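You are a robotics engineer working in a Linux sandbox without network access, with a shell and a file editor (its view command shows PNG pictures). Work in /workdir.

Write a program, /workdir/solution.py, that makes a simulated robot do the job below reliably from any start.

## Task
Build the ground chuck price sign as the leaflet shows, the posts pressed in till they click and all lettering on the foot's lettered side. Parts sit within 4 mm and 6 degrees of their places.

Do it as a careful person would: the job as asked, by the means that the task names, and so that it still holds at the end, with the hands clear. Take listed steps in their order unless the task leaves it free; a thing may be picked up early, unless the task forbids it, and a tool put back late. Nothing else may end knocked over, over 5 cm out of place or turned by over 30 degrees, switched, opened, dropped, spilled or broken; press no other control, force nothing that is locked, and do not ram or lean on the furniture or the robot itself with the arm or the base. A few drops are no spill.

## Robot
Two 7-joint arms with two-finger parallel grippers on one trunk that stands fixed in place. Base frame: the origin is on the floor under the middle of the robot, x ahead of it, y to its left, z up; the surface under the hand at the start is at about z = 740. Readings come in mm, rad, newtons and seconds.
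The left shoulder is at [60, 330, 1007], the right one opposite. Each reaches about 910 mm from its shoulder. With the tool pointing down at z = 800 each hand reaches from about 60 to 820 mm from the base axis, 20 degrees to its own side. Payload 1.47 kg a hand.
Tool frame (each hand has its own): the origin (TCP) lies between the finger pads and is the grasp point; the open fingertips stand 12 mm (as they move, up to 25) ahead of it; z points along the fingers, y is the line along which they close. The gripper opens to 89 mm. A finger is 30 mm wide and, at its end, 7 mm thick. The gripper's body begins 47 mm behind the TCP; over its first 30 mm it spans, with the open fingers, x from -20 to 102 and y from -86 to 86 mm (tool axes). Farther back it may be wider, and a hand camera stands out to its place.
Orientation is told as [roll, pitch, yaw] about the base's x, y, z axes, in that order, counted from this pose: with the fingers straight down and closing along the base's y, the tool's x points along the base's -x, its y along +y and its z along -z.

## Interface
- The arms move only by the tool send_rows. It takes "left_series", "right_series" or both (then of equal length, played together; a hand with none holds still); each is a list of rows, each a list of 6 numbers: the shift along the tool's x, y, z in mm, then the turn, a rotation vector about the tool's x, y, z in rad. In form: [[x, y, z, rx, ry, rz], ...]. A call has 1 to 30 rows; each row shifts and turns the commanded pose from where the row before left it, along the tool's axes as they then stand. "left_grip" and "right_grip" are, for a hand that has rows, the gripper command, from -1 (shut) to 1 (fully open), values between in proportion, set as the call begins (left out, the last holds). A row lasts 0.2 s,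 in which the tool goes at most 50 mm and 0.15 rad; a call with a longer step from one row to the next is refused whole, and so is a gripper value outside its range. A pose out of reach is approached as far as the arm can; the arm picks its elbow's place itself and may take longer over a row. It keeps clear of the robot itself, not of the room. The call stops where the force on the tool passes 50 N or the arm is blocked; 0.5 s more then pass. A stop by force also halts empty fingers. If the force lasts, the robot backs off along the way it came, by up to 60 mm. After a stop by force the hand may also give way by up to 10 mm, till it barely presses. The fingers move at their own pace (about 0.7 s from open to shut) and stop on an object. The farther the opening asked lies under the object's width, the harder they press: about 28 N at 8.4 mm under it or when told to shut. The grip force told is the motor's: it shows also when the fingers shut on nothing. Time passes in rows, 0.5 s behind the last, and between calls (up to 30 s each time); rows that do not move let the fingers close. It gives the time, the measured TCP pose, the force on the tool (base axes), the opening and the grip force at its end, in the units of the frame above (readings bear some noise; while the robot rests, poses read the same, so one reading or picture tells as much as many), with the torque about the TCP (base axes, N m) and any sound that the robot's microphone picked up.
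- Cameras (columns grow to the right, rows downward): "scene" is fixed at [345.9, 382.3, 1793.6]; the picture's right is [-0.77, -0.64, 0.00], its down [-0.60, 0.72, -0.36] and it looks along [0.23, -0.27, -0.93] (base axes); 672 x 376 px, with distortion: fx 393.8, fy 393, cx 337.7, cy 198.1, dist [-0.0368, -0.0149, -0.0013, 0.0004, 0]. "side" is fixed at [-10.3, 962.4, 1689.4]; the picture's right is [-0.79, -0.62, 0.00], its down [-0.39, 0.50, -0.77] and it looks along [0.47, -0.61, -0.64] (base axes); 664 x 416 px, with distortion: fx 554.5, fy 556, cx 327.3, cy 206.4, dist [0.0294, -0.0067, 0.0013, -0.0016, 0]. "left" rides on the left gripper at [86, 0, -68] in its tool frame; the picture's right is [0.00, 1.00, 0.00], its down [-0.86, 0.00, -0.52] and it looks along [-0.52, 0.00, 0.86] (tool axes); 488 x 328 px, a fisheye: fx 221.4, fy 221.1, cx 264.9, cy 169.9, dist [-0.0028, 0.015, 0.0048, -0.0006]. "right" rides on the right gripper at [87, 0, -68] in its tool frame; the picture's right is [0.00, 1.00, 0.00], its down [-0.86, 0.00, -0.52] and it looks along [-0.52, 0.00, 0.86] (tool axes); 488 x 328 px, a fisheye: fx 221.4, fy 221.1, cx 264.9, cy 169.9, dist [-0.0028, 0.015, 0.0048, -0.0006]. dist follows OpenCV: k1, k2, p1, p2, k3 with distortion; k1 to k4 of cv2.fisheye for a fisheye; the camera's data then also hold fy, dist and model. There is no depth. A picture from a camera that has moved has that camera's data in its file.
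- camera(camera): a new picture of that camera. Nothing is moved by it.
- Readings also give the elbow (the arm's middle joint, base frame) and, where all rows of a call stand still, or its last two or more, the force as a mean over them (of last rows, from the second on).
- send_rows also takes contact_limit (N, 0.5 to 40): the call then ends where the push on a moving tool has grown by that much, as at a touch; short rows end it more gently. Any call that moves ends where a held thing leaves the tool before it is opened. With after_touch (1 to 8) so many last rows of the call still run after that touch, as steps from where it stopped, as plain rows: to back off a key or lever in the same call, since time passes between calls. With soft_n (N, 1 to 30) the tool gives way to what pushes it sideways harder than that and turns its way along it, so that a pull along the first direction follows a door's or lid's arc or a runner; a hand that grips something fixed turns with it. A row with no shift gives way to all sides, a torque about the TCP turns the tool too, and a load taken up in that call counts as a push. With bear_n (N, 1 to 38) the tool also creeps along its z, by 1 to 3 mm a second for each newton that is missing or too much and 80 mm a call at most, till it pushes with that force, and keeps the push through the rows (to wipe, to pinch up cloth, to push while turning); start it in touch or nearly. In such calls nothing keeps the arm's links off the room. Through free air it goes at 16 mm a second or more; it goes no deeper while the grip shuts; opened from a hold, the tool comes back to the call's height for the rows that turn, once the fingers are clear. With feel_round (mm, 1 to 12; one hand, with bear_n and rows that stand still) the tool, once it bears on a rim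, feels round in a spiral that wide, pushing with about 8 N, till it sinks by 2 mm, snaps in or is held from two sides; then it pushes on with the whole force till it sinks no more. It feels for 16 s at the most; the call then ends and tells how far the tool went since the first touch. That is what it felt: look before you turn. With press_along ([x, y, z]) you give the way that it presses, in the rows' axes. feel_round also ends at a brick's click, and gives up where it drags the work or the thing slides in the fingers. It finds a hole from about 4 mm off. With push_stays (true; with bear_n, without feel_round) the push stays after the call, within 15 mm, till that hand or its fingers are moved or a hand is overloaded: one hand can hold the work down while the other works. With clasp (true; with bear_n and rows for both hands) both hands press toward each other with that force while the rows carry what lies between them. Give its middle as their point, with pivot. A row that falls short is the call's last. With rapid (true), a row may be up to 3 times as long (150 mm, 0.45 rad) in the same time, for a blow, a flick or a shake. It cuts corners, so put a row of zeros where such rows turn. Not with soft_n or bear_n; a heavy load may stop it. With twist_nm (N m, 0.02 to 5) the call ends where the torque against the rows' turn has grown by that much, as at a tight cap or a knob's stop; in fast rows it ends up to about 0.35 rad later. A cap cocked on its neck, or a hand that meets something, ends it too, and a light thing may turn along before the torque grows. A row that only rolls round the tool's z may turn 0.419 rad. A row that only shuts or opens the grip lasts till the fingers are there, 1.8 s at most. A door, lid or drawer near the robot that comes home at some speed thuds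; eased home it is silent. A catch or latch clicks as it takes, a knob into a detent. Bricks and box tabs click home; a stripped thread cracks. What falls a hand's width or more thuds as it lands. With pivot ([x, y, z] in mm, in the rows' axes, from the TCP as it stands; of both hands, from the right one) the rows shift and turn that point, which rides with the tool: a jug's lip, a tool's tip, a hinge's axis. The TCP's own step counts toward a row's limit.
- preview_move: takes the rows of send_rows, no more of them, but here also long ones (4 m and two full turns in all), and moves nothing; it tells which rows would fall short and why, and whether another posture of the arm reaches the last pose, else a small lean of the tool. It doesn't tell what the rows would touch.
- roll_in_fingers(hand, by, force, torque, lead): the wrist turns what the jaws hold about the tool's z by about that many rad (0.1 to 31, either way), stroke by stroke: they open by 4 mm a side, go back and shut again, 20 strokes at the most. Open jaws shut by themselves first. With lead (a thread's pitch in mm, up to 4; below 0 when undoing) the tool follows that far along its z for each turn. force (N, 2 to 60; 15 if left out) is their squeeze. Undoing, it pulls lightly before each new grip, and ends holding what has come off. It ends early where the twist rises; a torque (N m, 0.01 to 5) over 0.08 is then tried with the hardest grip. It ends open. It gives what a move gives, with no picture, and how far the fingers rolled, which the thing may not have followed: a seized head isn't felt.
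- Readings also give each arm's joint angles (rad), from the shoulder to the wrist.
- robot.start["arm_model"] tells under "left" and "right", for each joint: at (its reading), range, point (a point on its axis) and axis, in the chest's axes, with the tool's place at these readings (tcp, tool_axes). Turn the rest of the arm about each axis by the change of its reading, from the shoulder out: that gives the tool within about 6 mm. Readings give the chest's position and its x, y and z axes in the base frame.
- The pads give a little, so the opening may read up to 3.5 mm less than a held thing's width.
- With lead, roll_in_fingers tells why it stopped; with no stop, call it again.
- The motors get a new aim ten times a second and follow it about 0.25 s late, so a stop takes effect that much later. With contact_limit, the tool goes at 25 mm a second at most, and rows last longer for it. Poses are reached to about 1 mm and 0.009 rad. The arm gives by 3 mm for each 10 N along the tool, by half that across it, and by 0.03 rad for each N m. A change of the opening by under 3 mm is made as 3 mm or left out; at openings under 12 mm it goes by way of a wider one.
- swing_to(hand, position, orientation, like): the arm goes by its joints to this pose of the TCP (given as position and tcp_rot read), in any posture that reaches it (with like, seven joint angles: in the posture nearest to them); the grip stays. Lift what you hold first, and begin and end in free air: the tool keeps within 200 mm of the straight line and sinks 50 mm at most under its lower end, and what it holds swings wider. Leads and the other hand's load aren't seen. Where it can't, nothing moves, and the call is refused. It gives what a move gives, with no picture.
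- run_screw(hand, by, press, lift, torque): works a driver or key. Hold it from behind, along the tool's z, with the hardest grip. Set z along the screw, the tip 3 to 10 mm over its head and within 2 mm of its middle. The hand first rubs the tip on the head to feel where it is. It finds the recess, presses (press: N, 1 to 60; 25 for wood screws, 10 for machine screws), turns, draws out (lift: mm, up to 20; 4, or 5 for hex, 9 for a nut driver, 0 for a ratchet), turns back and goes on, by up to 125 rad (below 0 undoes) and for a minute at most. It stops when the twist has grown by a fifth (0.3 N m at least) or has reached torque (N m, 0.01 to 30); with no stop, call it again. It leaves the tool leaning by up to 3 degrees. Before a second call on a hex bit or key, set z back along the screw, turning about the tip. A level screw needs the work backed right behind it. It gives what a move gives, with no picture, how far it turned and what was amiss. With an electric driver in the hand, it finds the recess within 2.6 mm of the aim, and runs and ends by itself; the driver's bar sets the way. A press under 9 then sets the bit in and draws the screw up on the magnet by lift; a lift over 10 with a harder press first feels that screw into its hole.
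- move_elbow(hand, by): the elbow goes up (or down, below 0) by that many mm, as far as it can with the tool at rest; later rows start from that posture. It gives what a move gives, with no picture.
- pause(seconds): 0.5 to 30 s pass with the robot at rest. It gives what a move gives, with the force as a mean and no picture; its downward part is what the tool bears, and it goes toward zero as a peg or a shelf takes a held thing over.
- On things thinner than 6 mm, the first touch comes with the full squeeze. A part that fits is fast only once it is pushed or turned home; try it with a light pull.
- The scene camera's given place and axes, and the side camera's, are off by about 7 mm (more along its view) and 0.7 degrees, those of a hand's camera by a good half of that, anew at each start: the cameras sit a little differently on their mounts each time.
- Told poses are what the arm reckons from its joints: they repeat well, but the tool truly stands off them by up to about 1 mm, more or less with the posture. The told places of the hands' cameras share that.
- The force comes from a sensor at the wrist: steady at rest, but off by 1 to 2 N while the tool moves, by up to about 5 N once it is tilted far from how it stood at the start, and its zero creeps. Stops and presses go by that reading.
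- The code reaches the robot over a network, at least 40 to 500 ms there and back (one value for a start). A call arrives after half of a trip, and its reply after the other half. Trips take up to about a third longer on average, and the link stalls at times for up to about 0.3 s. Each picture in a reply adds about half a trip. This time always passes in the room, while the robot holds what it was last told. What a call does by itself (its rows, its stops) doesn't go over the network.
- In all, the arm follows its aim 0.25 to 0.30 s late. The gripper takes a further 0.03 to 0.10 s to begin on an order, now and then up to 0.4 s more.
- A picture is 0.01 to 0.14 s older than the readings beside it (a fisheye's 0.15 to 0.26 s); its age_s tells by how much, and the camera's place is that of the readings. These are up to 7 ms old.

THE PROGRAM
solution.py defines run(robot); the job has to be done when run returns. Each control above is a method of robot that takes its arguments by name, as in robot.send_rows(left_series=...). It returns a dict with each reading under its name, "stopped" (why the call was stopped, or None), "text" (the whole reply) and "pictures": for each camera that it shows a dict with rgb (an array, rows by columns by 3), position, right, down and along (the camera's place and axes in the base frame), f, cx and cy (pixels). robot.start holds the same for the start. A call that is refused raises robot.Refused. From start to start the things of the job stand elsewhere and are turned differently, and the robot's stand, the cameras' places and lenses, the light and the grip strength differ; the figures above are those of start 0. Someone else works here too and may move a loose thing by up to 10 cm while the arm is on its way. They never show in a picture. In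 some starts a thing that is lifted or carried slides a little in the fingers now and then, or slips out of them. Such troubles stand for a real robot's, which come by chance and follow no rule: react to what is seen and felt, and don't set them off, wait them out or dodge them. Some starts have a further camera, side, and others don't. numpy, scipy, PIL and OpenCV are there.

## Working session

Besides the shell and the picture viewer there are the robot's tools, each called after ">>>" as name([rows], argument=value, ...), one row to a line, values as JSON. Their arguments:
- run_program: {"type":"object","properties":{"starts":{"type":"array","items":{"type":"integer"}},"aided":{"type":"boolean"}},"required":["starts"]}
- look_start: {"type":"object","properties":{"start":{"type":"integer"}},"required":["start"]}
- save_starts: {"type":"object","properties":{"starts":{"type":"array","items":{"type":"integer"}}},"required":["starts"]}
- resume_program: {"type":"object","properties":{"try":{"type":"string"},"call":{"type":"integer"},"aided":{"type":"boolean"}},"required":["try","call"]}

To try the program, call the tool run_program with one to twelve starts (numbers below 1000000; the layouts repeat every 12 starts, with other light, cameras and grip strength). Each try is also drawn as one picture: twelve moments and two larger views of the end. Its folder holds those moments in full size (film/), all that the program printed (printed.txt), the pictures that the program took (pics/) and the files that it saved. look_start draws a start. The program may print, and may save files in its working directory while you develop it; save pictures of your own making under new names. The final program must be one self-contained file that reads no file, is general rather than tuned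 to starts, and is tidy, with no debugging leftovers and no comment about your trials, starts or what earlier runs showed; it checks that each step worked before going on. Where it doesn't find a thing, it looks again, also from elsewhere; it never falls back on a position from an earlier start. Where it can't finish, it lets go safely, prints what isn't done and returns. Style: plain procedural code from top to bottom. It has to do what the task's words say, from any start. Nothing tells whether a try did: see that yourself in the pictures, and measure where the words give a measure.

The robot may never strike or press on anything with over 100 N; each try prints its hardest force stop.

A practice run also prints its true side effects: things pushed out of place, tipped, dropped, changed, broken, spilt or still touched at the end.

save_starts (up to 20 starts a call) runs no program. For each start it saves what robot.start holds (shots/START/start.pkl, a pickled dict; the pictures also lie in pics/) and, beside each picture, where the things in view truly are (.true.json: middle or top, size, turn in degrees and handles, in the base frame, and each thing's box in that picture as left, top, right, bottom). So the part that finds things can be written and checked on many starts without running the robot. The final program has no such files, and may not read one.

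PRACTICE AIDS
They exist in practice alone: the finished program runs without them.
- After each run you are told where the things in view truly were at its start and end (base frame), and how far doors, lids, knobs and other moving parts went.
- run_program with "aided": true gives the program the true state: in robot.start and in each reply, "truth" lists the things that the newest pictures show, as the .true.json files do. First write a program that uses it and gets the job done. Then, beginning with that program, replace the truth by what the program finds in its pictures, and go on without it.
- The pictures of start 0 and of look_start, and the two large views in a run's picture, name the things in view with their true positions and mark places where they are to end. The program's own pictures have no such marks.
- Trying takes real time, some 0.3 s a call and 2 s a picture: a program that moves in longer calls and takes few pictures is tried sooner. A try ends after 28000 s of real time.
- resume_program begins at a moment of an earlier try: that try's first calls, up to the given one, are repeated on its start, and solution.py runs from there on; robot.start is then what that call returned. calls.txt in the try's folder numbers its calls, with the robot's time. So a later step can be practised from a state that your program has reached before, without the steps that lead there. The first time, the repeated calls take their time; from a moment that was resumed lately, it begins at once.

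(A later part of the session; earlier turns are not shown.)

```bash
cd /workdir && cat src/e_*.py src/f_*.py
```

```text
# ---------------------------------------------------------------- the arms' reach

def arm_model(start, hand):
    """An arm's joints in the base frame, with the ranges that leave it some freedom."""
    model, chest = start['arm_model'][hand], axes_pose(start['chest position'], *start['chest axes'])
    low, high = np.array(model['range']).T + [[0.12], [-0.12]]
    low[[3, 5]], high[[3, 5]] = (0.4, -1.2), (2.5, 2.4)
    return Record(at=np.array(model['at']), low=low, high=high, points=put(chest, np.array(model['point'])),
                  axes=unit(np.array(model['axis']) @ chest[:3, :3].T),
                  tool=chest @ axes_pose(model['tcp'], *model['tool_axes']))


def forward(hand, q):
    """Tool poses, joint places and joint axes for postures q."""
    arm = S.arm[hand]
    R, shift = np.eye(3)[None], np.zeros((len(q), 3))
    points, axes = np.zeros((2, len(q), 7, 3))
    for k, (point, axis) in enumerate(zip(arm.points, arm.axes)):
        points[:, k], axes[:, k] = R @ point + shift, R @ axis
        K, angle = np.cross(np.eye(3), axis), (q[:, k] - arm.at[k])[:, None, None]
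        R = R @ (np.eye(3) + np.sin(angle) * K + (1 - np.cos(angle)) * (K @ K))
        shift = points[:, k] - R @ point
    T = pose(shift)
    T[:, :3, :3] = R
    return T @ arm.tool, points, axes


def first_postures(hand, tools, swivel=0.0):
    """Postures from which to seek these tool poses: the arm toward them, the last joint turned to suit."""
    arm = S.arm[hand]
    way = tools[:, :3, 3] - 200 * tools[:, :3, 2] - arm.points[1]
    q = np.tile([0, -0.1, swivel, 1.6, 0, 1.2, 0], (len(tools), 1))
    q[:, 0] = np.arctan2(way[:, 1], way[:, 0]) * arm.axes[0, 2] - swivel
    T, _, axes = forward(hand, q)
    q[:, 6] = np.arctan2((np.cross(T[:, :3, 0], tools[:, :3, 0]) * axes[:, 6]).sum(1), (T[:, :3, 0] * tools[:, :3, 0]).sum(1))
    return q


def inverse(hand, tools, q=None, swivel=0.0):
    """Postures that reach the tool poses, sought from q if given, and which of them do."""
    arm, anew = S.arm[hand], q is None
    q = first_postures(hand, tools, swivel) if anew else q.copy()
    rounds = 36 if anew else 12
    for k in range(rounds):
        T, points, axes = forward(hand, q)
        turn = Rotation.from_matrix(tools[:, :3, :3] @ T[:, :3, :3].swapaxes(1, 2)).as_rotvec()
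        error = np.c_[tools[:, :3, 3] - T[:, :3, 3], 250 * turn]
        J = np.concatenate([np.cross(axes, T[:, None, :3, 3] - points), 250 * axes], -1)
        ease = 0.5 * (np.clip(q, arm.low + 0.15, arm.high - 0.15) - q) * (anew and k < rounds - 8)
        ease[:, 2] += 0.25 * (swivel - q[:, 2]) * (anew and k < rounds // 2)
        J[((q <= arm.low) | (q >= arm.high)) & (np.sign(q) * (J @ error[..., None])[..., 0] > 0) & (k > rounds // 2)] = 0
        rest = error[..., None] - J.swapaxes(1, 2) @ ease[..., None]
        step = ease + (J @ np.linalg.solve(J.swapaxes(1, 2) @ J + 100 * np.eye(6), rest))[..., 0]
        q += step / np.maximum(1, abs(step).max(1, keepdims=True) / 0.4)
        if anew and k < rounds // 2:
            q[:, 6] = (q[:, 6] + np.pi) % (2 * np.pi) - np.pi
            q[:, :6] = q[:, :6].clip(arm.low[:6], arm.high[:6])
        else:
            q = q.clip(arm.low, arm.high)
    return q, norm(error, axis=1) < 1.0


def within_reach(hand, tools):
    """A quick test that rules out tool poses that are plainly too far."""
    way = tools[:, :3, 3] - 247 * tools[:, :3, 2] - S.arm[hand].points[1]
    along = (way * tools[:, :3, 2]).sum(1)
    return np.hypot(along, norm(way - along[:, None] * tools[:, :3, 2], axis=1) - 76) < 646


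def strain(hand, q):
    """How awkward postures are."""
    arm = S.arm[hand]
    near_limit = np.clip(1 - np.minimum(q - arm.low, arm.high - q) / 0.3, 0, 1)
    return 0.7 * (near_limit ** 2).sum(1) + 0.15 * q[:, 2] ** 2 + 0.08 * q[:, 4] ** 2


def link_boxes(hand, q):
    """The arm from the shoulder to the flange, as rounded rods."""
    T, points, _ = forward(hand, q)
    behind = points[:, 6] - 100 * T[:, :3, 2]
    return np.stack([rods(points[:, 1], points[:, 3], 68), rods(points[:, 3], points[:, 5], 64),
                     rods(points[:, 5], behind, 52), rods(behind, points[:, 6] - 40 * T[:, :3, 2], 45)], 1)


def tool_now(hand):
    T = pose(S.now[hand + '_position'])
    T[:3, :3] = Rotation.from_euler('xyz', S.now[hand + '_tcp_rot']).as_matrix()
    return T @ POINTING_DOWN


def posture_now(hand):
    return np.array(S.now[hand + '_joint angles'])


def gap_now(hand):
    return S.now[hand + '_finger_gap']


def load_boxes(hand):
    """The hand and what it holds, in the tool frame."""
    held = S.held[hand]
    boxes = hand_boxes(gap_now(hand))
    return np.concatenate([boxes, placed(inv(held.grip), held.item.shape.boxes)]) if held else boxes


def arm_boxes(hand, loaded=True):
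    on_tool = load_boxes(hand) if loaded else hand_boxes(gap_now(hand))
    return np.concatenate([link_boxes(hand, posture_now(hand)[None])[0], placed(tool_now(hand), on_tool)])


def obstacles(leaving_out=None):
    """The room and all things that no hand holds."""
    away = [leaving_out] + [held.item for held in S.held.values() if held]
    return np.concatenate([ROOM, boxes_of([t for t in S.things if all(t is not a for a in away)]) if S.things else UNSEEN])


def postures(hand, tools, ways_out, on_tool, fixed, margin):
    """For tool poses that are entered and left in a straight line: a cost (infinite where the hand or the arm
    would not reach or not keep clear), and the postures at the inner and the outer end of that line."""
    outer = pose(ways_out) @ tools
    cost, inner_q, outer_q = np.full(len(tools), np.inf), np.zeros((len(tools), 7)), np.zeros((len(tools), 7))
    k = np.flatnonzero(within_reach(hand, tools) & within_reach(hand, outer))
    room = np.full(len(tools), 12.0)
    for share in np.linspace(0, 1, 1 + int(np.ceil(norm(ways_out, axis=-1).max(initial=0) / 22))):
        between = tools[k] + share * (outer[k] - tools[k])
        room[k] = np.minimum(room[k], clearance(placed(between, on_tool), fixed, 12 + margin) - margin)
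        k = k[room[k] > 0]
    for swivel in (0, -0.8, 0.8):
        if not len(k):
            break
        q, reached = inverse(hand, tools[k], swivel=swivel)
        q_out, reached_out = inverse(hand, outer[k], q)
        good = reached & reached_out & (abs(q - q_out).max(1) < 1)
        for end in (q, q_out):
            good[good] = clearance(link_boxes(hand, end[good])[:, 1:], fixed) > 12
        cost[k[good]] = (np.maximum(strain(hand, q), strain(hand, q_out)) + 0.8 * (1 - room[k] / 12) ** 2)[good]
        inner_q[k], outer_q[k], k = q, q_out, k[~good]
    return Record(cost=cost, inner=inner_q, outer=outer_q)


# ---------------------------------------------------------------- moving

def act(control, **arguments):
    """Works one of the robot's controls, takes in its readings, and notices when a held part has gone."""
    S.now = getattr(S.robot, control)(**arguments)
    S.clicks += sum('heard' in line and ('snap' in line or 'click' in line) for line in S.now['text'].split('\n'))
    for hand, held in S.held.items():
        if held:
            held.item.T = tool_now(hand) @ inv(held.grip)
            if gap_now(hand) < max(1.3, held.width - 6) or hand + '_series' in arguments and 'left the tool' in (S.now['stopped'] or ''):
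                S.held[hand] = None
                forget(held.item)
                raise Setback(f'the {held.item.kind} slipped out of the {hand} hand')
    return S.now['stopped']


def straight(hand, goal, speed=40.0, **options):
    """Moves the tool in a straight line; returns why it stopped short, or None."""
    start = tool_now(hand)
    step = step_between(start, goal)
    count = int(max(1, np.ceil(norm(step[:3]) / speed), np.ceil(norm(step[3:]) / 0.12)))
    shares = np.linspace(0, 1, count + 1)[:, None]
    way = pose(shares * step[:3], shares * step[3:])
    rows = [step_between(a, b).tolist() for a, b in zip(way, way[1:])]
    for first in range(0, count, 30):
        stopped = act('send_rows', **{hand + '_series': rows[first:first + 30]}, **options)
        if stopped:
            return stopped
    return None


def shift(hand, by, speed=40.0, **options):
    return straight(hand, pose(by) @ tool_now(hand), speed, **options)


def set_gap(hand, gap):
    act('send_rows', **{hand + '_series': [[0.0] * 6], hand + '_grip': float(np.clip(2 * gap / OPEN - 1, -1, 1))})


def arm_room(hand, q, fixed):
    """How clear an arm and its load keep in these postures."""
    on_tool = placed(forward(hand, q)[0], load_boxes(hand))
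    return np.minimum(clearance(link_boxes(hand, q)[:, 1:], fixed, 45), clearance(on_tool, fixed, 45))


def is_free(hand, a, b, fixed):
    """Whether the swing from posture a to b keeps clear; it may be close to things at its two ends."""
    q = np.linspace(a, b, 2 + int(abs(b - a).max() / 0.06))
    room, gone = arm_room(hand, q, fixed), abs(q - a).max(1)
    needed = np.minimum(room[0] + 25 * gone, max(room[-1], 3) + 25 * gone[::-1]) - 3
    return (room >= np.minimum(needed, 30)).all()


def postures_near(hand, q):
    """Postures with the tool drawn up, back, or toward the shoulder from where it is in posture q."""
    tool = forward(hand, q[None])[0][0]
    inward = unit((S.arm[hand].points[1] - tool[:3, 3]) * [1, 1, 0])
    ways = [Z, Z + 0.6 * inward, inward, -tool[:3, 2], inward - tool[:3, 2], np.sign(S.arm[hand].points[1, 1]) * Y]
    tools = pose(np.concatenate([length * unit(np.array(ways)) for length in (70, 150, 240)])) @ tool
    near, reached = inverse(hand, tools, np.tile(q, (len(tools), 1)))
    return near[reached]


def find_path(hand, goal, fixed):
    """Postures that lead from the present one to the goal, clear of everything, or None."""
    start, arm = posture_now(hand), S.arm[hand]
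    if is_free(hand, start, goal, fixed):
        return [start, goal]
    if arm_room(hand, goal[None], fixed)[0] < 0:
        return None
    high = np.where([1, 0, 0, 0, 0, 0, 1], [start, goal], [0, -0.6, 0, 1.5, 0, 1.5, 0])
    between = np.linspace(start, goal, 50) + np.random.default_rng(0).normal(0, 0.4, (50, 7))
    vias = np.concatenate([postures_near(hand, start), postures_near(hand, goal), high, [S.parked[hand]], between.clip(arm.low, arm.high)])
    nodes = np.concatenate([[start, goal], vias[arm_room(hand, vias, fixed) > 22]])
    lengths = norm((nodes[:, None] - nodes) * [1, 1, 1, 1, 0.5, 0.5, 0.3], axis=-1) ** 1.3 + 0.3
    lengths[0, 1], cleared = np.inf, set()
    for _ in range(120):
        before, route = csgraph.dijkstra(lengths, indices=0, return_predecessors=True)[1], [1]
        while route[0] > 0:
            route.insert(0, before[route[0]])
        if route[0] < 0:
            break
        for a, b in sorted(set(zip(route, route[1:])) - cleared):
            if not is_free(hand, nodes[a], nodes[b], fixed):
                lengths[a, b] = lengths[b, a] = np.inf
                break
            cleared.add((a, b))
        else:
            return list(nodes[route])
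    return None


def swing(hand, a, b):
    """Swings from posture a to posture b, in stretches short enough for the arm to keep to the line between them."""
    tools = forward(hand, np.linspace(a, b, 7))[0]
    places = tools[:, :3, 3]
    bulge = norm(places - np.linspace(places[0], places[-1], 7), axis=1).max()
    if bulge > 90 or places[:, 2].min() < places[[0, -1], 2].min() - 25 or abs(b - a).max() > 1.9:
        return follow(hand, [a, (a + b) / 2, b])
    angles = Rotation.from_matrix((tools[-1] @ POINTING_DOWN)[:3, :3]).as_euler('xyz')
    try:
        stopped = act('swing_to', hand=hand, position=places[-1].tolist(), orientation=angles.tolist(), like=b.tolist())
    except S.robot.Refused:
        stopped = next(filter(None, (straight(hand, tool) for tool in tools[2::2])), None)
    if stopped:
        raise Setback(f'the {hand} arm could not swing: {stopped}')


def follow(hand, path):
    for a, b in zip(path, path[1:]):
        swing(hand, a, b)


def surroundings(hand):
    return np.concatenate([obstacles(), arm_boxes(OTHER[hand])])


def travel(hand, goal, make_way=True):
    """Takes an arm through free air to a posture; the other arm makes way if it has to."""
    other = OTHER[hand]
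    path = find_path(hand, goal, surroundings(hand))
    if path is None and make_way and not is_parked(other):
        follow(other, find_path(other, S.parked[other], surroundings(other)) or [])
        path = find_path(hand, goal, surroundings(hand))
    if path is None:
        raise Setback(f'the {hand} arm has no free way')
    follow(hand, path)


def is_parked(hand):
    return abs(posture_now(hand) - S.parked[hand])[:6].max() < 0.15


def park(hand):
    if not is_parked(hand):
        travel(hand, np.r_[S.parked[hand][:6], posture_now(hand)[6].clip(-2.8, 2.8)])


# ---------------------------------------------------------------- choosing grips and viewpoints

SPARE_GAP = 14.0  # how much wider than a part the fingers open round it
RISE = 70.0  # how far over a resting part a hand stops to look, and how far it lifts it
MEETING = np.array([400.0, 0, 960])
# Each part's height in the finished sign, and how far it goes down in touch with its neighbours to get there.
SEATS = {'post': (14, 22), 'rail': (36, 139), 'tile': (46, 12), 'panel': (110, 65), 'bar': (163, 12), 'flag': (182, 11)}


def list_grips(kind):
    """All sensible grips on a kind of part: tool poses in the part's frame, widths and costs."""
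    pad = np.array(list(product(np.arange(-14, 15, 2.0), [0], np.arange(-37, 0, 2.0))))
    solid, grips = SHAPES[kind], []
    for block, axes in GRIP_BLOCKS[kind]:
        for axis, turn, sign, tilt in product(axes, (1, 2), (-1, 1), np.radians([0, 10, -10, 20, -20, 32, -32, 45, -45, 58, -58])):
            closing, inward = np.eye(3)[axis], sign * np.eye(3)[(axis + turn) % 3]
            along = np.cross(closing, inward)
            width, depth, length = 2 * abs(np.array([closing, inward, along])) @ block[4, :3]
            tilted = axes_pose((0, 0, 0), along, closing, inward) @ pose(turn=tilt * Y)
            points = put(tilted, pad)
            bites = [depth - 1.6] if depth < 13 else [b for b in (13, 17, 23, 32, 42) if b < depth - 1]
            offsets = np.unique(np.linspace(-1, 1, 7 if length > 100 else 5) * np.clip(length / 2 - 12, 0, 66))
            for bite, offset in product(bites, offsets):
                sunk = bite - np.cos(tilt) - 15 * abs(np.sin(tilt))
                touching = points[points @ inward + sunk + np.cos(tilt) > 0]
                tip_at = block[:3, 3] + (sunk + np.cos(tilt) - depth / 2) * inward + (offset - touching.mean(0) @ along) * along
                area = 4 * np.sum(distance_to(points + tip_at, block[None]) < 0)
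                lever = abs((tip_at + touching.mean(0) - solid.middle)[0]) * (kind != 'tile')
                cost = 2.5 * max(0, 1 - area / 450) ** 2 + 0.6 * abs(tilt) + lever / 60 + 0.4 * (axis != 1)
                for side in (np.eye(4), FACING_AWAY):
                    grips.append((pose(tip_at) @ tilted @ side @ pose(-tip(width) * Z), width, cost if area > 50 else np.inf))
    T, width, cost = map(np.array, zip(*grips))
    for w in np.unique(width):
        cost[(width == w) & (clearance(placed(T, hand_boxes(w)[6:]), solid.boxes) < 3)] = np.inf
    good = np.isfinite(cost)
    return Record(T=T[good], width=width[good], cost=cost[good])


def finger_room(width, spare=SPARE_GAP):
    """The space a hand takes while it closes on a part, or opens from it."""
    return np.concatenate([hand_boxes(min(OPEN, width + spare)), hand_boxes(width)[:2]])


def rate_grips(hand, grips, T, rise, fixed, spare=SPARE_GAP, margin=1.0):
    """Costs and postures for taking or leaving a part at pose T, straight from above, by each of the grips."""
    tools = T @ grips.T
    out = Record(cost=np.full(len(tools), np.inf), inner=np.zeros((len(tools), 7)), outer=np.zeros((len(tools), 7)))
    for width in np.unique(grips.width):
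        k = np.flatnonzero((grips.width == width) & (tools[:, 2, 2] < -0.4))
        rated = postures(hand, tools[k], rise * Z, finger_room(width, spare), fixed, margin)
        out.cost[k], out.inner[k], out.outer[k] = rated.cost + grips.cost[k], rated.inner, rated.outer
    return out


def arrival(kind):
    """How far over its seat a part arrives."""
    return {'tile': 82, 'rail': 165}.get(kind, SEATS[kind][1] + 40)


def seats_of(item, x):
    """The poses that count as seated at a place along the sign, in the foot's frame."""
    seat = pose([x, 0, SEATS[item.kind][0]])
    return [seat] if item.shape.text else [seat, seat @ FACING_AWAY]


def seating_costs(hand, item, x, grips):
    """For each grip, what it costs to seat the part with it."""
    return np.min([rate_grips(hand, grips, S.foot.T @ seat, arrival(item.kind), obstacles(item)).cost
                   for seat in seats_of(item, x)], 0)


def plan_seating(hand, x):
    """How the hand can seat the part it holds, as it holds it, or None."""
    held, options = S.held[hand], []
    grip = Record(T=held.grip[None], width=np.array([held.width]), cost=np.zeros(1))
    for seat, (spare, margin) in product(seats_of(held.item, x), ((SPARE_GAP, 1.0), (8, -1.5))):
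        rated = rate_grips(hand, grip, S.foot.T @ seat, arrival(held.item.kind), obstacles(), spare, margin)
        options.append(Record(cost=rated.cost[0] + 2 * (margin < 0) + effort(hand, rated.outer[0]), seat=seat, spare=spare,
                              inner=rated.inner[0], outer=rated.outer[0]))
    return min((o for o in options if np.isfinite(o.cost)), key=lambda o: o.cost, default=None)


def some_of(grips, k):
    return Record(T=grips.T[k], width=grips.width[k], cost=grips.cost[k])


def cheapest(cost, most):
    k = np.argsort(cost)[:most]
    return k[np.isfinite(cost[k])]


def room_for_two(grip, width, others):
    """How clear a second hand, at each of the other grips, keeps of a hand at this grip while one comes and one goes."""
    def swept(T, w):
        return np.concatenate([placed(T @ pose(-back * Z), finger_room(w)) for back in (0, 35)], -3)
    room = np.zeros(len(others.T))
    for w in np.unique(others.width):
        room[others.width == w] = clearance(swept(others.T[others.width == w], w), swept(grip, width), 12)
    return room


def handover_costs(grip, width, takers, taker_costs):
    room = room_for_two(grip, width, takers)
    return np.where(room > 3.5, taker_costs + 1.5 * (1 - room / 12) ** 2, np.inf)


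def plan_pick(item, places):
    """The best hand and grip to pick up a part that is to go to one of these places along the sign. Seating it with
    the same grip is best, handing it over next best, and laying it down for another grip the last resort."""
    grips, options = S.grips[item.kind], []
    hides_sign = (abs(grips.T[:, 1, 1]) > 0.9) * (item.kind == 'tile' and not item.sign)
    seating = {hand: [seating_costs(hand, item, x, grips) for x in places] for hand in HANDS}
    for hand, spare in product(HANDS, (SPARE_GAP, 7)):
        picking = rate_grips(hand, grips, item.T, RISE, obstacles(item), spare)
        own = picking.cost + effort(hand, picking.outer) + 0.6 * (spare < SPARE_GAP) + 30 * hides_sign
        np.add.at(own, [k for h, k in item.tried if h == hand], 1.0)
        onward = np.minimum(np.max(seating[hand], 0), 20.0)
        takers = [cheapest(cost, 60) for cost in seating[OTHER[hand]]]
        for k in cheapest(own, 70) if all(map(len, takers)) and (own + onward).min() > 5 else ():
            onward[k] = min(onward[k], 4 + max(handover_costs(grips.T[k], grips.width[k], some_of(grips, t), cost[t]).min()
                                               for t, cost in zip(takers, seating[OTHER[hand]])))
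        options += [Record(cost=own[k] + onward[k], hand=hand, index=k, grip=grips.T[k], width=grips.width[k], spare=spare,
                           posture=picking.outer[k]) for k in cheapest(own + onward, 1)]
    return min(options, key=lambda o: o.cost, default=None)


def meeting_poses(item, count=1500):
    """Poses in all orientations for a part in the free air between the arms."""
    turns = Rotation.random(count, random_state=1).as_rotvec()
    places = MEETING + np.random.default_rng(1).uniform(-1, 1, (count, 3)) * [50, 70, 30]
    return pose(places, turns) @ pose(-item.shape.middle)


def unhandiness(hand, tools):
    """How far tools point from down, ahead and toward the other arm."""
    handy = unit(np.array([0.45, -0.7 * np.sign(S.arm[hand].points[1, 1]), -0.55]))
    return 1 - tools[..., :3, 2] @ handy


def effort(hand, q):
    return 0.12 * norm(q - posture_now(hand), axis=-1)


def plan_handover(giver, x):
    """Where the hands meet, and the grip by which the other hand takes the part to seat it."""
    held, taker = S.held[giver], OTHER[giver]
    grips, fixed = S.grips[held.item.kind], obstacles()
    cost = seating_costs(taker, held.item, x, grips)
    k = cheapest(cost, 200)
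    cost = handover_costs(held.grip, held.width, some_of(grips, k), cost[k])
    meetings = meeting_poses(held.item)
    for index in k[cheapest(cost, 6)]:
        grip, width = grips.T[index], grips.width[index]
        T = meetings[cheapest(unhandiness(giver, meetings @ held.grip) ** 2 + unhandiness(taker, meetings @ grip) ** 2, 120)]
        giving, taking = (postures(hand, T @ g, -back * (T @ g)[:, :3, 2], hand_boxes(OPEN), fixed, 35)
                          for hand, g, back in ((giver, held.grip, 60), (taker, grip, RISE)))
        for n in cheapest(giving.cost + taking.cost + effort(giver, giving.inner) + effort(taker, taking.outer), 40):
            arms = link_boxes(giver, giving.inner[[n]]), link_boxes(taker, taking.inner[[n]])
            if clearance(arms[0], arms[1][0]) > 25 and clearance(placed(T[n], held.item.shape.boxes), fixed) > 25:
                return Record(grip=grip, width=width, giving=giving.inner[n], taking=taking.outer[n])
    return None


def viewpoints(point, facing, cone, distances):
    """Tool poses whose camera looks at a point from within a cone round a direction, with a cost for each."""
    rng = np.random.default_rng(2)
    out = unit(rng.normal(size=(8000, 3)))
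    out = out[out @ facing > np.cos(cone)][:240]
    distance = rng.uniform(*distances, len(out))
    across = unit(np.cross(rng.normal(size=out.shape) * 0.45 + unit(Z + X), -out))
    tools = pose(point + distance[:, None] * out)
    tools[:, :3, :3] = np.stack([np.cross(across, -out), across, -out], -1)
    tools = tools @ pose(turn=0.36 * Y) @ pose(-MOUNT[:3, 3])
    return tools, distance / 120 + 3 * (1 - out @ facing)


def plan_view(hand, points, facing, cone, distances, extra=np.zeros((0, 5, 4)), screens=None):
    """The way to the best posture from which a hand's camera sees these points, or None."""
    tools, cost = viewpoints(points.mean(0), unit(facing), cone, distances)
    fixed = surroundings(hand)
    rated = postures(hand, tools, 0 * Z, load_boxes(hand), np.concatenate([fixed, extra]), 30)
    cost = cost + rated.cost + effort(hand, rated.inner)
    for k in np.flatnonzero(np.isfinite(cost)):
        in_the_way = np.concatenate([fixed if screens is None else screens, placed(tools[k], load_boxes(hand))])
        hidden = blocked((tools[k] @ MOUNT)[:3, 3], points, in_the_way).mean()
        cost[k] += 6 * hidden if hidden < 0.7 else np.inf
    return next(filter(None, (find_path(hand, rated.inner[k], fixed) for k in cheapest(cost, 5))), None)
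```

```bash
cd /workdir && cat src/g_*.py
```

```text
# ---------------------------------------------------------------- reading the lettering

GLYPHS = {}


def face_in(view, item, T):
    """The lettered area of a thing at pose T: its brightness (NaN where hidden) and the pixels it gets per mm."""
    half, low, high = item.shape.text
    depth = item.shape.boxes[0][4, 1] + 0.4
    points = put(T, np.array([[x, -depth, z] for z in range(high, low - 1, -1) for x in range(-half, half + 1)]))
    eye = camera_of(view)[:3, 3]
    pixels = project(view, put(inv(camera_of(view)), points))
    screens = np.concatenate([placed(T, item.shape.boxes), screens_near(item, [eye], S.things)])
    shown = in_picture(view, pixels) & ~blocked(eye, points, screens) & ~blocked(eye, points, view.robot, 2.5)
    brightness = np.where(shown, np.log(sample(view.rgb, pixels)[:, 1] + 0.03), np.nan).reshape(high - low + 1, -1)
    slopes = [np.diff(pixels.reshape(*brightness.shape, 2), axis=axis).mean((0, 1)) for axis in (0, 1)]
    return Record(brightness=brightness, shown=shown.mean(), detail=np.linalg.svd(slopes)[1][1])


def best_face(views, item, T):
    """The best sight of the face that is the lettered one at pose T, or None if no view shows it well."""
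    faces = [face_in(view, item, T) for view in views]
    faces = [f for f in faces if f.detail > 0.5 and f.shown > (0.8 if item.kind == 'tile' else 0.4)]
    return max(faces, key=lambda f: f.detail * f.shown ** 4, default=None)


def strokes(face):
    """A face's brightness without its slow changes along the lines of text."""
    shown = np.isfinite(face.brightness)
    total, count = (ndimage.uniform_filter1d(v, 21, 1) for v in (np.where(shown, face.brightness, 0), 1.0 * shown))
    return face.brightness - total / np.maximum(count, 1e-3)


def read_glyph(face):
    """The sign on a tile's face, or None if it is not plain to read."""
    return None


def is_upside_down(face):
    """Whether the space in GROUND CHUCK lies before the middle of the line instead of behind it."""
    ink = np.nanmean(face.brightness, 0)
    return ink[77:84].mean() < ink[97:104].mean()


def read_lettering(item, views):
    """Learns what the views tell about which face of a thing is lettered, and about a tile's sign."""
    poses = [item.T, item.T @ FACING_AWAY]
    faces = [best_face(views, item, T) for T in poses]
    if not any(faces):
        return
    ink = [np.nanstd(strokes(face)) if face else INKED[item.kind] for face in faces]
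    front = int(np.argmax(ink))
    item.T, item.sided, face = poses[front], True, faces[front]
    if face and item.kind == 'tile':
        item.sign = read_glyph(face)
    elif face and face.shown > 0.9 or face and abs(item.T[2, 2]) > 0.9:
        item.sign = item.kind


INKED = {'tile': 0.1, 'foot': 0.15, 'rail': 0.15, 'panel': 0.12, 'flag': 0.08}


# ---------------------------------------------------------------- looking round

# Where a hand takes pictures of the table: how far ahead and to its own side, how far it turns inward and leans ahead.
STATIONS = (((400, 0, 0, 0), (400, 260, 0, 0), (420, 500, 0, 0), (620, 490, 0, 0), (620, 260, 0, 0), (620, 50, 0, 0),
             (680, 70, 0, 0.45), (700, 330, 0, 0.45)),
            ((470, 130, 0.5, 0), (640, 160, 1.3, 0), (700, 400, 1.0, 0.3), (520, 600, 0.8, 0.2), (330, 380, 0.3, 0)),
            ((330, 60, -0.6, 0), (560, 30, -1.2, 0.2), (560, 330, -0.7, 0.3), (600, 480, 2.0, 0), (560, 150, 2.4, 0)))
STOCK = ((['leaflet'], 1, 0), (['panel'], 1, 0.4), (['spare panel'], 1, 0.4), (['flag'], 1, 0.35), (['tile'], 12, 0.4),
         (['bar', 'rail'], 2, 0.4), (['tile holder', 'post holder'], 3, 0.4))


def look(*hands):
    """Fresh views from the cameras of these hands."""
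    act('pause', seconds=0.5)
    robot = np.concatenate([arm_boxes(hand, loaded=False) for hand in HANDS])
    return [make_view(hand, S.robot.camera(camera=hand)['pictures'][hand], tool_now(hand), robot) for hand in hands]


def tour(stations):
    """Views of the table from high up, by one hand after the other."""
    views = []
    for hand in HANDS:
        side = np.sign(S.arm[hand].points[1, 1])
        park(OTHER[hand])
        set_gap(hand, OPEN)
        tools = np.array([pose([x, side * y, 1010], -side * turn * Z) @ pose(turn=(0.09 - lean) * Y) @ POINTING_DOWN
                          for x, y, turn, lean in stations])
        q, reached = inverse(hand, tools)
        for posture in q[reached]:
            travel(hand, posture)
            views += look(hand)
        park(hand)
    S.tours += 1
    return views


def of_kind(*kinds):
    return [t for t in S.things if t.kind in kinds]


def loose(kind):
    return [t for t in of_kind(kind) if all(t is not part for part in S.sign)]


def is_still_there(item, views):
    views = best_views(views, item)
    if not views:
        return True
    same = best_fit(views, [thing(item.kind, item.T)], [t for t in S.things if t is not item], ON_TABLE, (2, 2))
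    return same.seen < 12 or same.quality > 0.6 * min(item.quality, 0.6) and norm(middle_of(same) - middle_of(item)) < 4


def add_holder(item, views):
    """If an upright panel or flag stands in a holder, notes the holder and sets the part in its middle."""
    kind = item.kind.split()[-1] + ' holder'
    holder = best_fit(best_views(views, item), [holder_under(item, kind)], S.things, ON_TABLE, (8, 5, 3, 2, 2))
    if holder.quality > 0.3:
        item.T = holder.T @ pose(RESTS[item.kind][0][1] * Z)
        S.things += [holder] if has_room(holder, S.things) else []


def move_sign(foot_pose):
    for part in S.sign[::-1]:
        part.T = foot_pose @ inv(S.foot.T) @ part.T


def take_stock(views):
    """Brings the list of things up to date with these views."""
    S.things = [t for t in S.things if any(t is part for part in S.sign) or is_still_there(t, views)]
    space = scan(views, WHOLE_TABLE)
    if not is_still_there(S.foot, views):
        foot = find(space, ['foot'], [t for t in S.things if all(t is not part for part in S.sign)], 0.3)
        if foot:
            move_sign(foot.T if foot.T[:3, 0] @ S.foot.T[:3, 0] > 0 else foot.T @ FACING_AWAY)
    for kinds, count, least in STOCK:
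        while len(of_kind(*kinds)) < count and (item := find(space, kinds, S.things, least)):
            S.things.append(item)
            if item.kind == 'leaflet' and item.T[0, 1] < 0:
                item.T = item.T @ FACING_AWAY
            if kinds[0] in ('panel', 'spare panel', 'flag') and item.T[2, 2] > 0.9:
                add_holder(item, views)
    for holder in of_kind('post holder') if len(of_kind('post')) < 2 else ():
        for post in posts_in(holder, views, S.things)[:2]:
            if post.quality > 0.25 and all(norm(middle_of(post) - middle_of(o)) > 20 for o in of_kind('post')):
                S.things.append(post)
    while len(of_kind('post')) < 2 and (item := find(space, ['post'], S.things, 0.4)):
        S.things.append(item)


def first_look():
    """Learns how the cameras sit and see, and finds the foot and everything else."""
    views = []
    for stations in STATIONS:
        views += tour(stations)
        for hand in HANDS:
            own = [view for view in views if view.hand == hand]
            S.mount[hand] = find_mount(own, gap_now(hand))
            S.table_colour[hand] = table_colour(own)
        for view in views:
            view.labels = None
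        S.foot = find(scan(views, WHOLE_TABLE), ['foot'], [], 0.15)
        if S.foot:
            true_up_mounts(views, S.foot)
            S.things, S.sign, S.views = [S.foot], [S.foot], views
            return take_stock(views)
    raise Setback('the foot was not found')


def search(is_found):
    """Looks over the table, from ever new places, till something has been found."""
    for stations in STATIONS[S.tours:]:
        if S.tours and is_found():
            return
        S.views += tour(stations)
        take_stock(S.views)


def face_points(item, T):
    half, low, high = item.shape.text
    return put(T, np.array(list(product((-half, 0, half), [-item.shape.boxes[0][4, 1] - 1], (low, high)))))


def view_of(hands, points, facing, cone, distances=(190, 300), **options):
    """Takes the first of these hands that can see the points to a viewpoint, and returns that hand."""
    for hand in hands:
        path = plan_view(hand, points, facing, cone, distances, **options)
        if path:
            follow(hand, path)
            return hand
    return None


def on_the_table(item, T):
    """A pose lowered or raised till the thing touches the table."""
    return pose((TABLE - put(T, corners(item.shape.boxes))[:, 2].min()) * Z) @ T


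def settle(item, views):
    """Fits a resting thing to close views, also turned about or leaning; returns how well it fits."""
    others = [t for t in S.things if t is not item]
    holders = [t for t in others if 'holder' in t.kind and distance_to(item.T[:3, 3], boxes_of([t]))[0] < 0]
    if holders and stands_raised(item):
        fit(views, [([item, holders[0]], (1.5, 1.5, 0.01, 1e-4, 1e-4, 0.02))], others, (5, 3, 2, 2))
        best = best_fit(views, [thing(item.kind, item.T)], others, (1, 1, 0.01, 0.005, 0.005, 0.005))
    else:
        poses = [about_middle(item, pose(turn=a * Z)) for a in (0, 0.12, -0.12)]
        poses += [item.T @ pose(item.shape.middle, np.pi * Y) @ pose(-item.shape.middle)] * (item.kind in ('tile', 'rail', 'bar', 'flag'))
        best = best_fit(views, [thing(item.kind, T) for T in poses], others, ON_TABLE, (8, 5, 3, 2, 2))
        leans = [about_middle(best, pose(turn=best.T[:3, :3] @ (a * axis))) for a in (0.25, -0.25)
                 for axis in (X, Y, Z) if abs(best.T[2, :3] @ axis) < 0.7]
        leaning = best_fit(views, [thing(item.kind, T) for T in [best.T] + [on_the_table(best, T) for T in leans]],
                           others, ANYHOW, (8, 5, 3, 2, 2))
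        if leaning.quality > 1.15 * best.quality + 0.03:
            best = leaning
            best.T = max(best.T, on_the_table(best, best.T), key=lambda T: T[2, 3])
    if best.quality > 0.3:
        item.T, item.quality = best.T, best.quality
    return best.quality


def forget(item, views=()):
    """Notes that a thing is not where it was, and that older views of the table no longer hold."""
    S.things = [t for t in S.things if t is not item or any(t is part for part in S.sign)]
    S.views, S.tours = list(views), 0


def examine(item):
    """Looks closely at a resting thing until its pose, and its lettered side if it has one, are certain."""
    middle = middle_of(item)
    hands = sorted(HANDS, key=lambda hand: norm(S.arm[hand].points[1] - middle))
    toward = unit((S.arm[hands[0]].points[1] - middle) * [1, 1, 0])
    if item.shape.text and abs(item.T[2, 1]) < 0.5:
        toward = item.T[:3, 1] * np.sign(item.T[:3, 1] @ toward)
    top = corners(boxes_of([item])[:1])
    top = top[top[:, 2] >= middle[2]] + 2 * Z
    views, quality = [], 0.0
    for turn in (0.7, -0.7, 0, 1.6, -1.6, np.pi):
        hand = view_of(hands, top, Z + pose(turn=turn * Z)[:3, :3] @ toward, 0.4)
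        views += look(hand) if hand else []
        if hand and len(views) > 1:
            quality = settle(item, views)
            if item.shape.text and quality > 0.3:
                read_lettering(item, views)
            unread = item.shape.text and not item.sided or item.kind == 'tile' and not item.sign and item.T[2, 1] < 0.5
            if quality > 0.45 and not unread or quality < 0.3 and len(views) > 2:
                break
    if quality < 0.3 and len(views) > 1:
        forget(item, views)
        raise Setback(f'the {item.kind} is not where it was')
```

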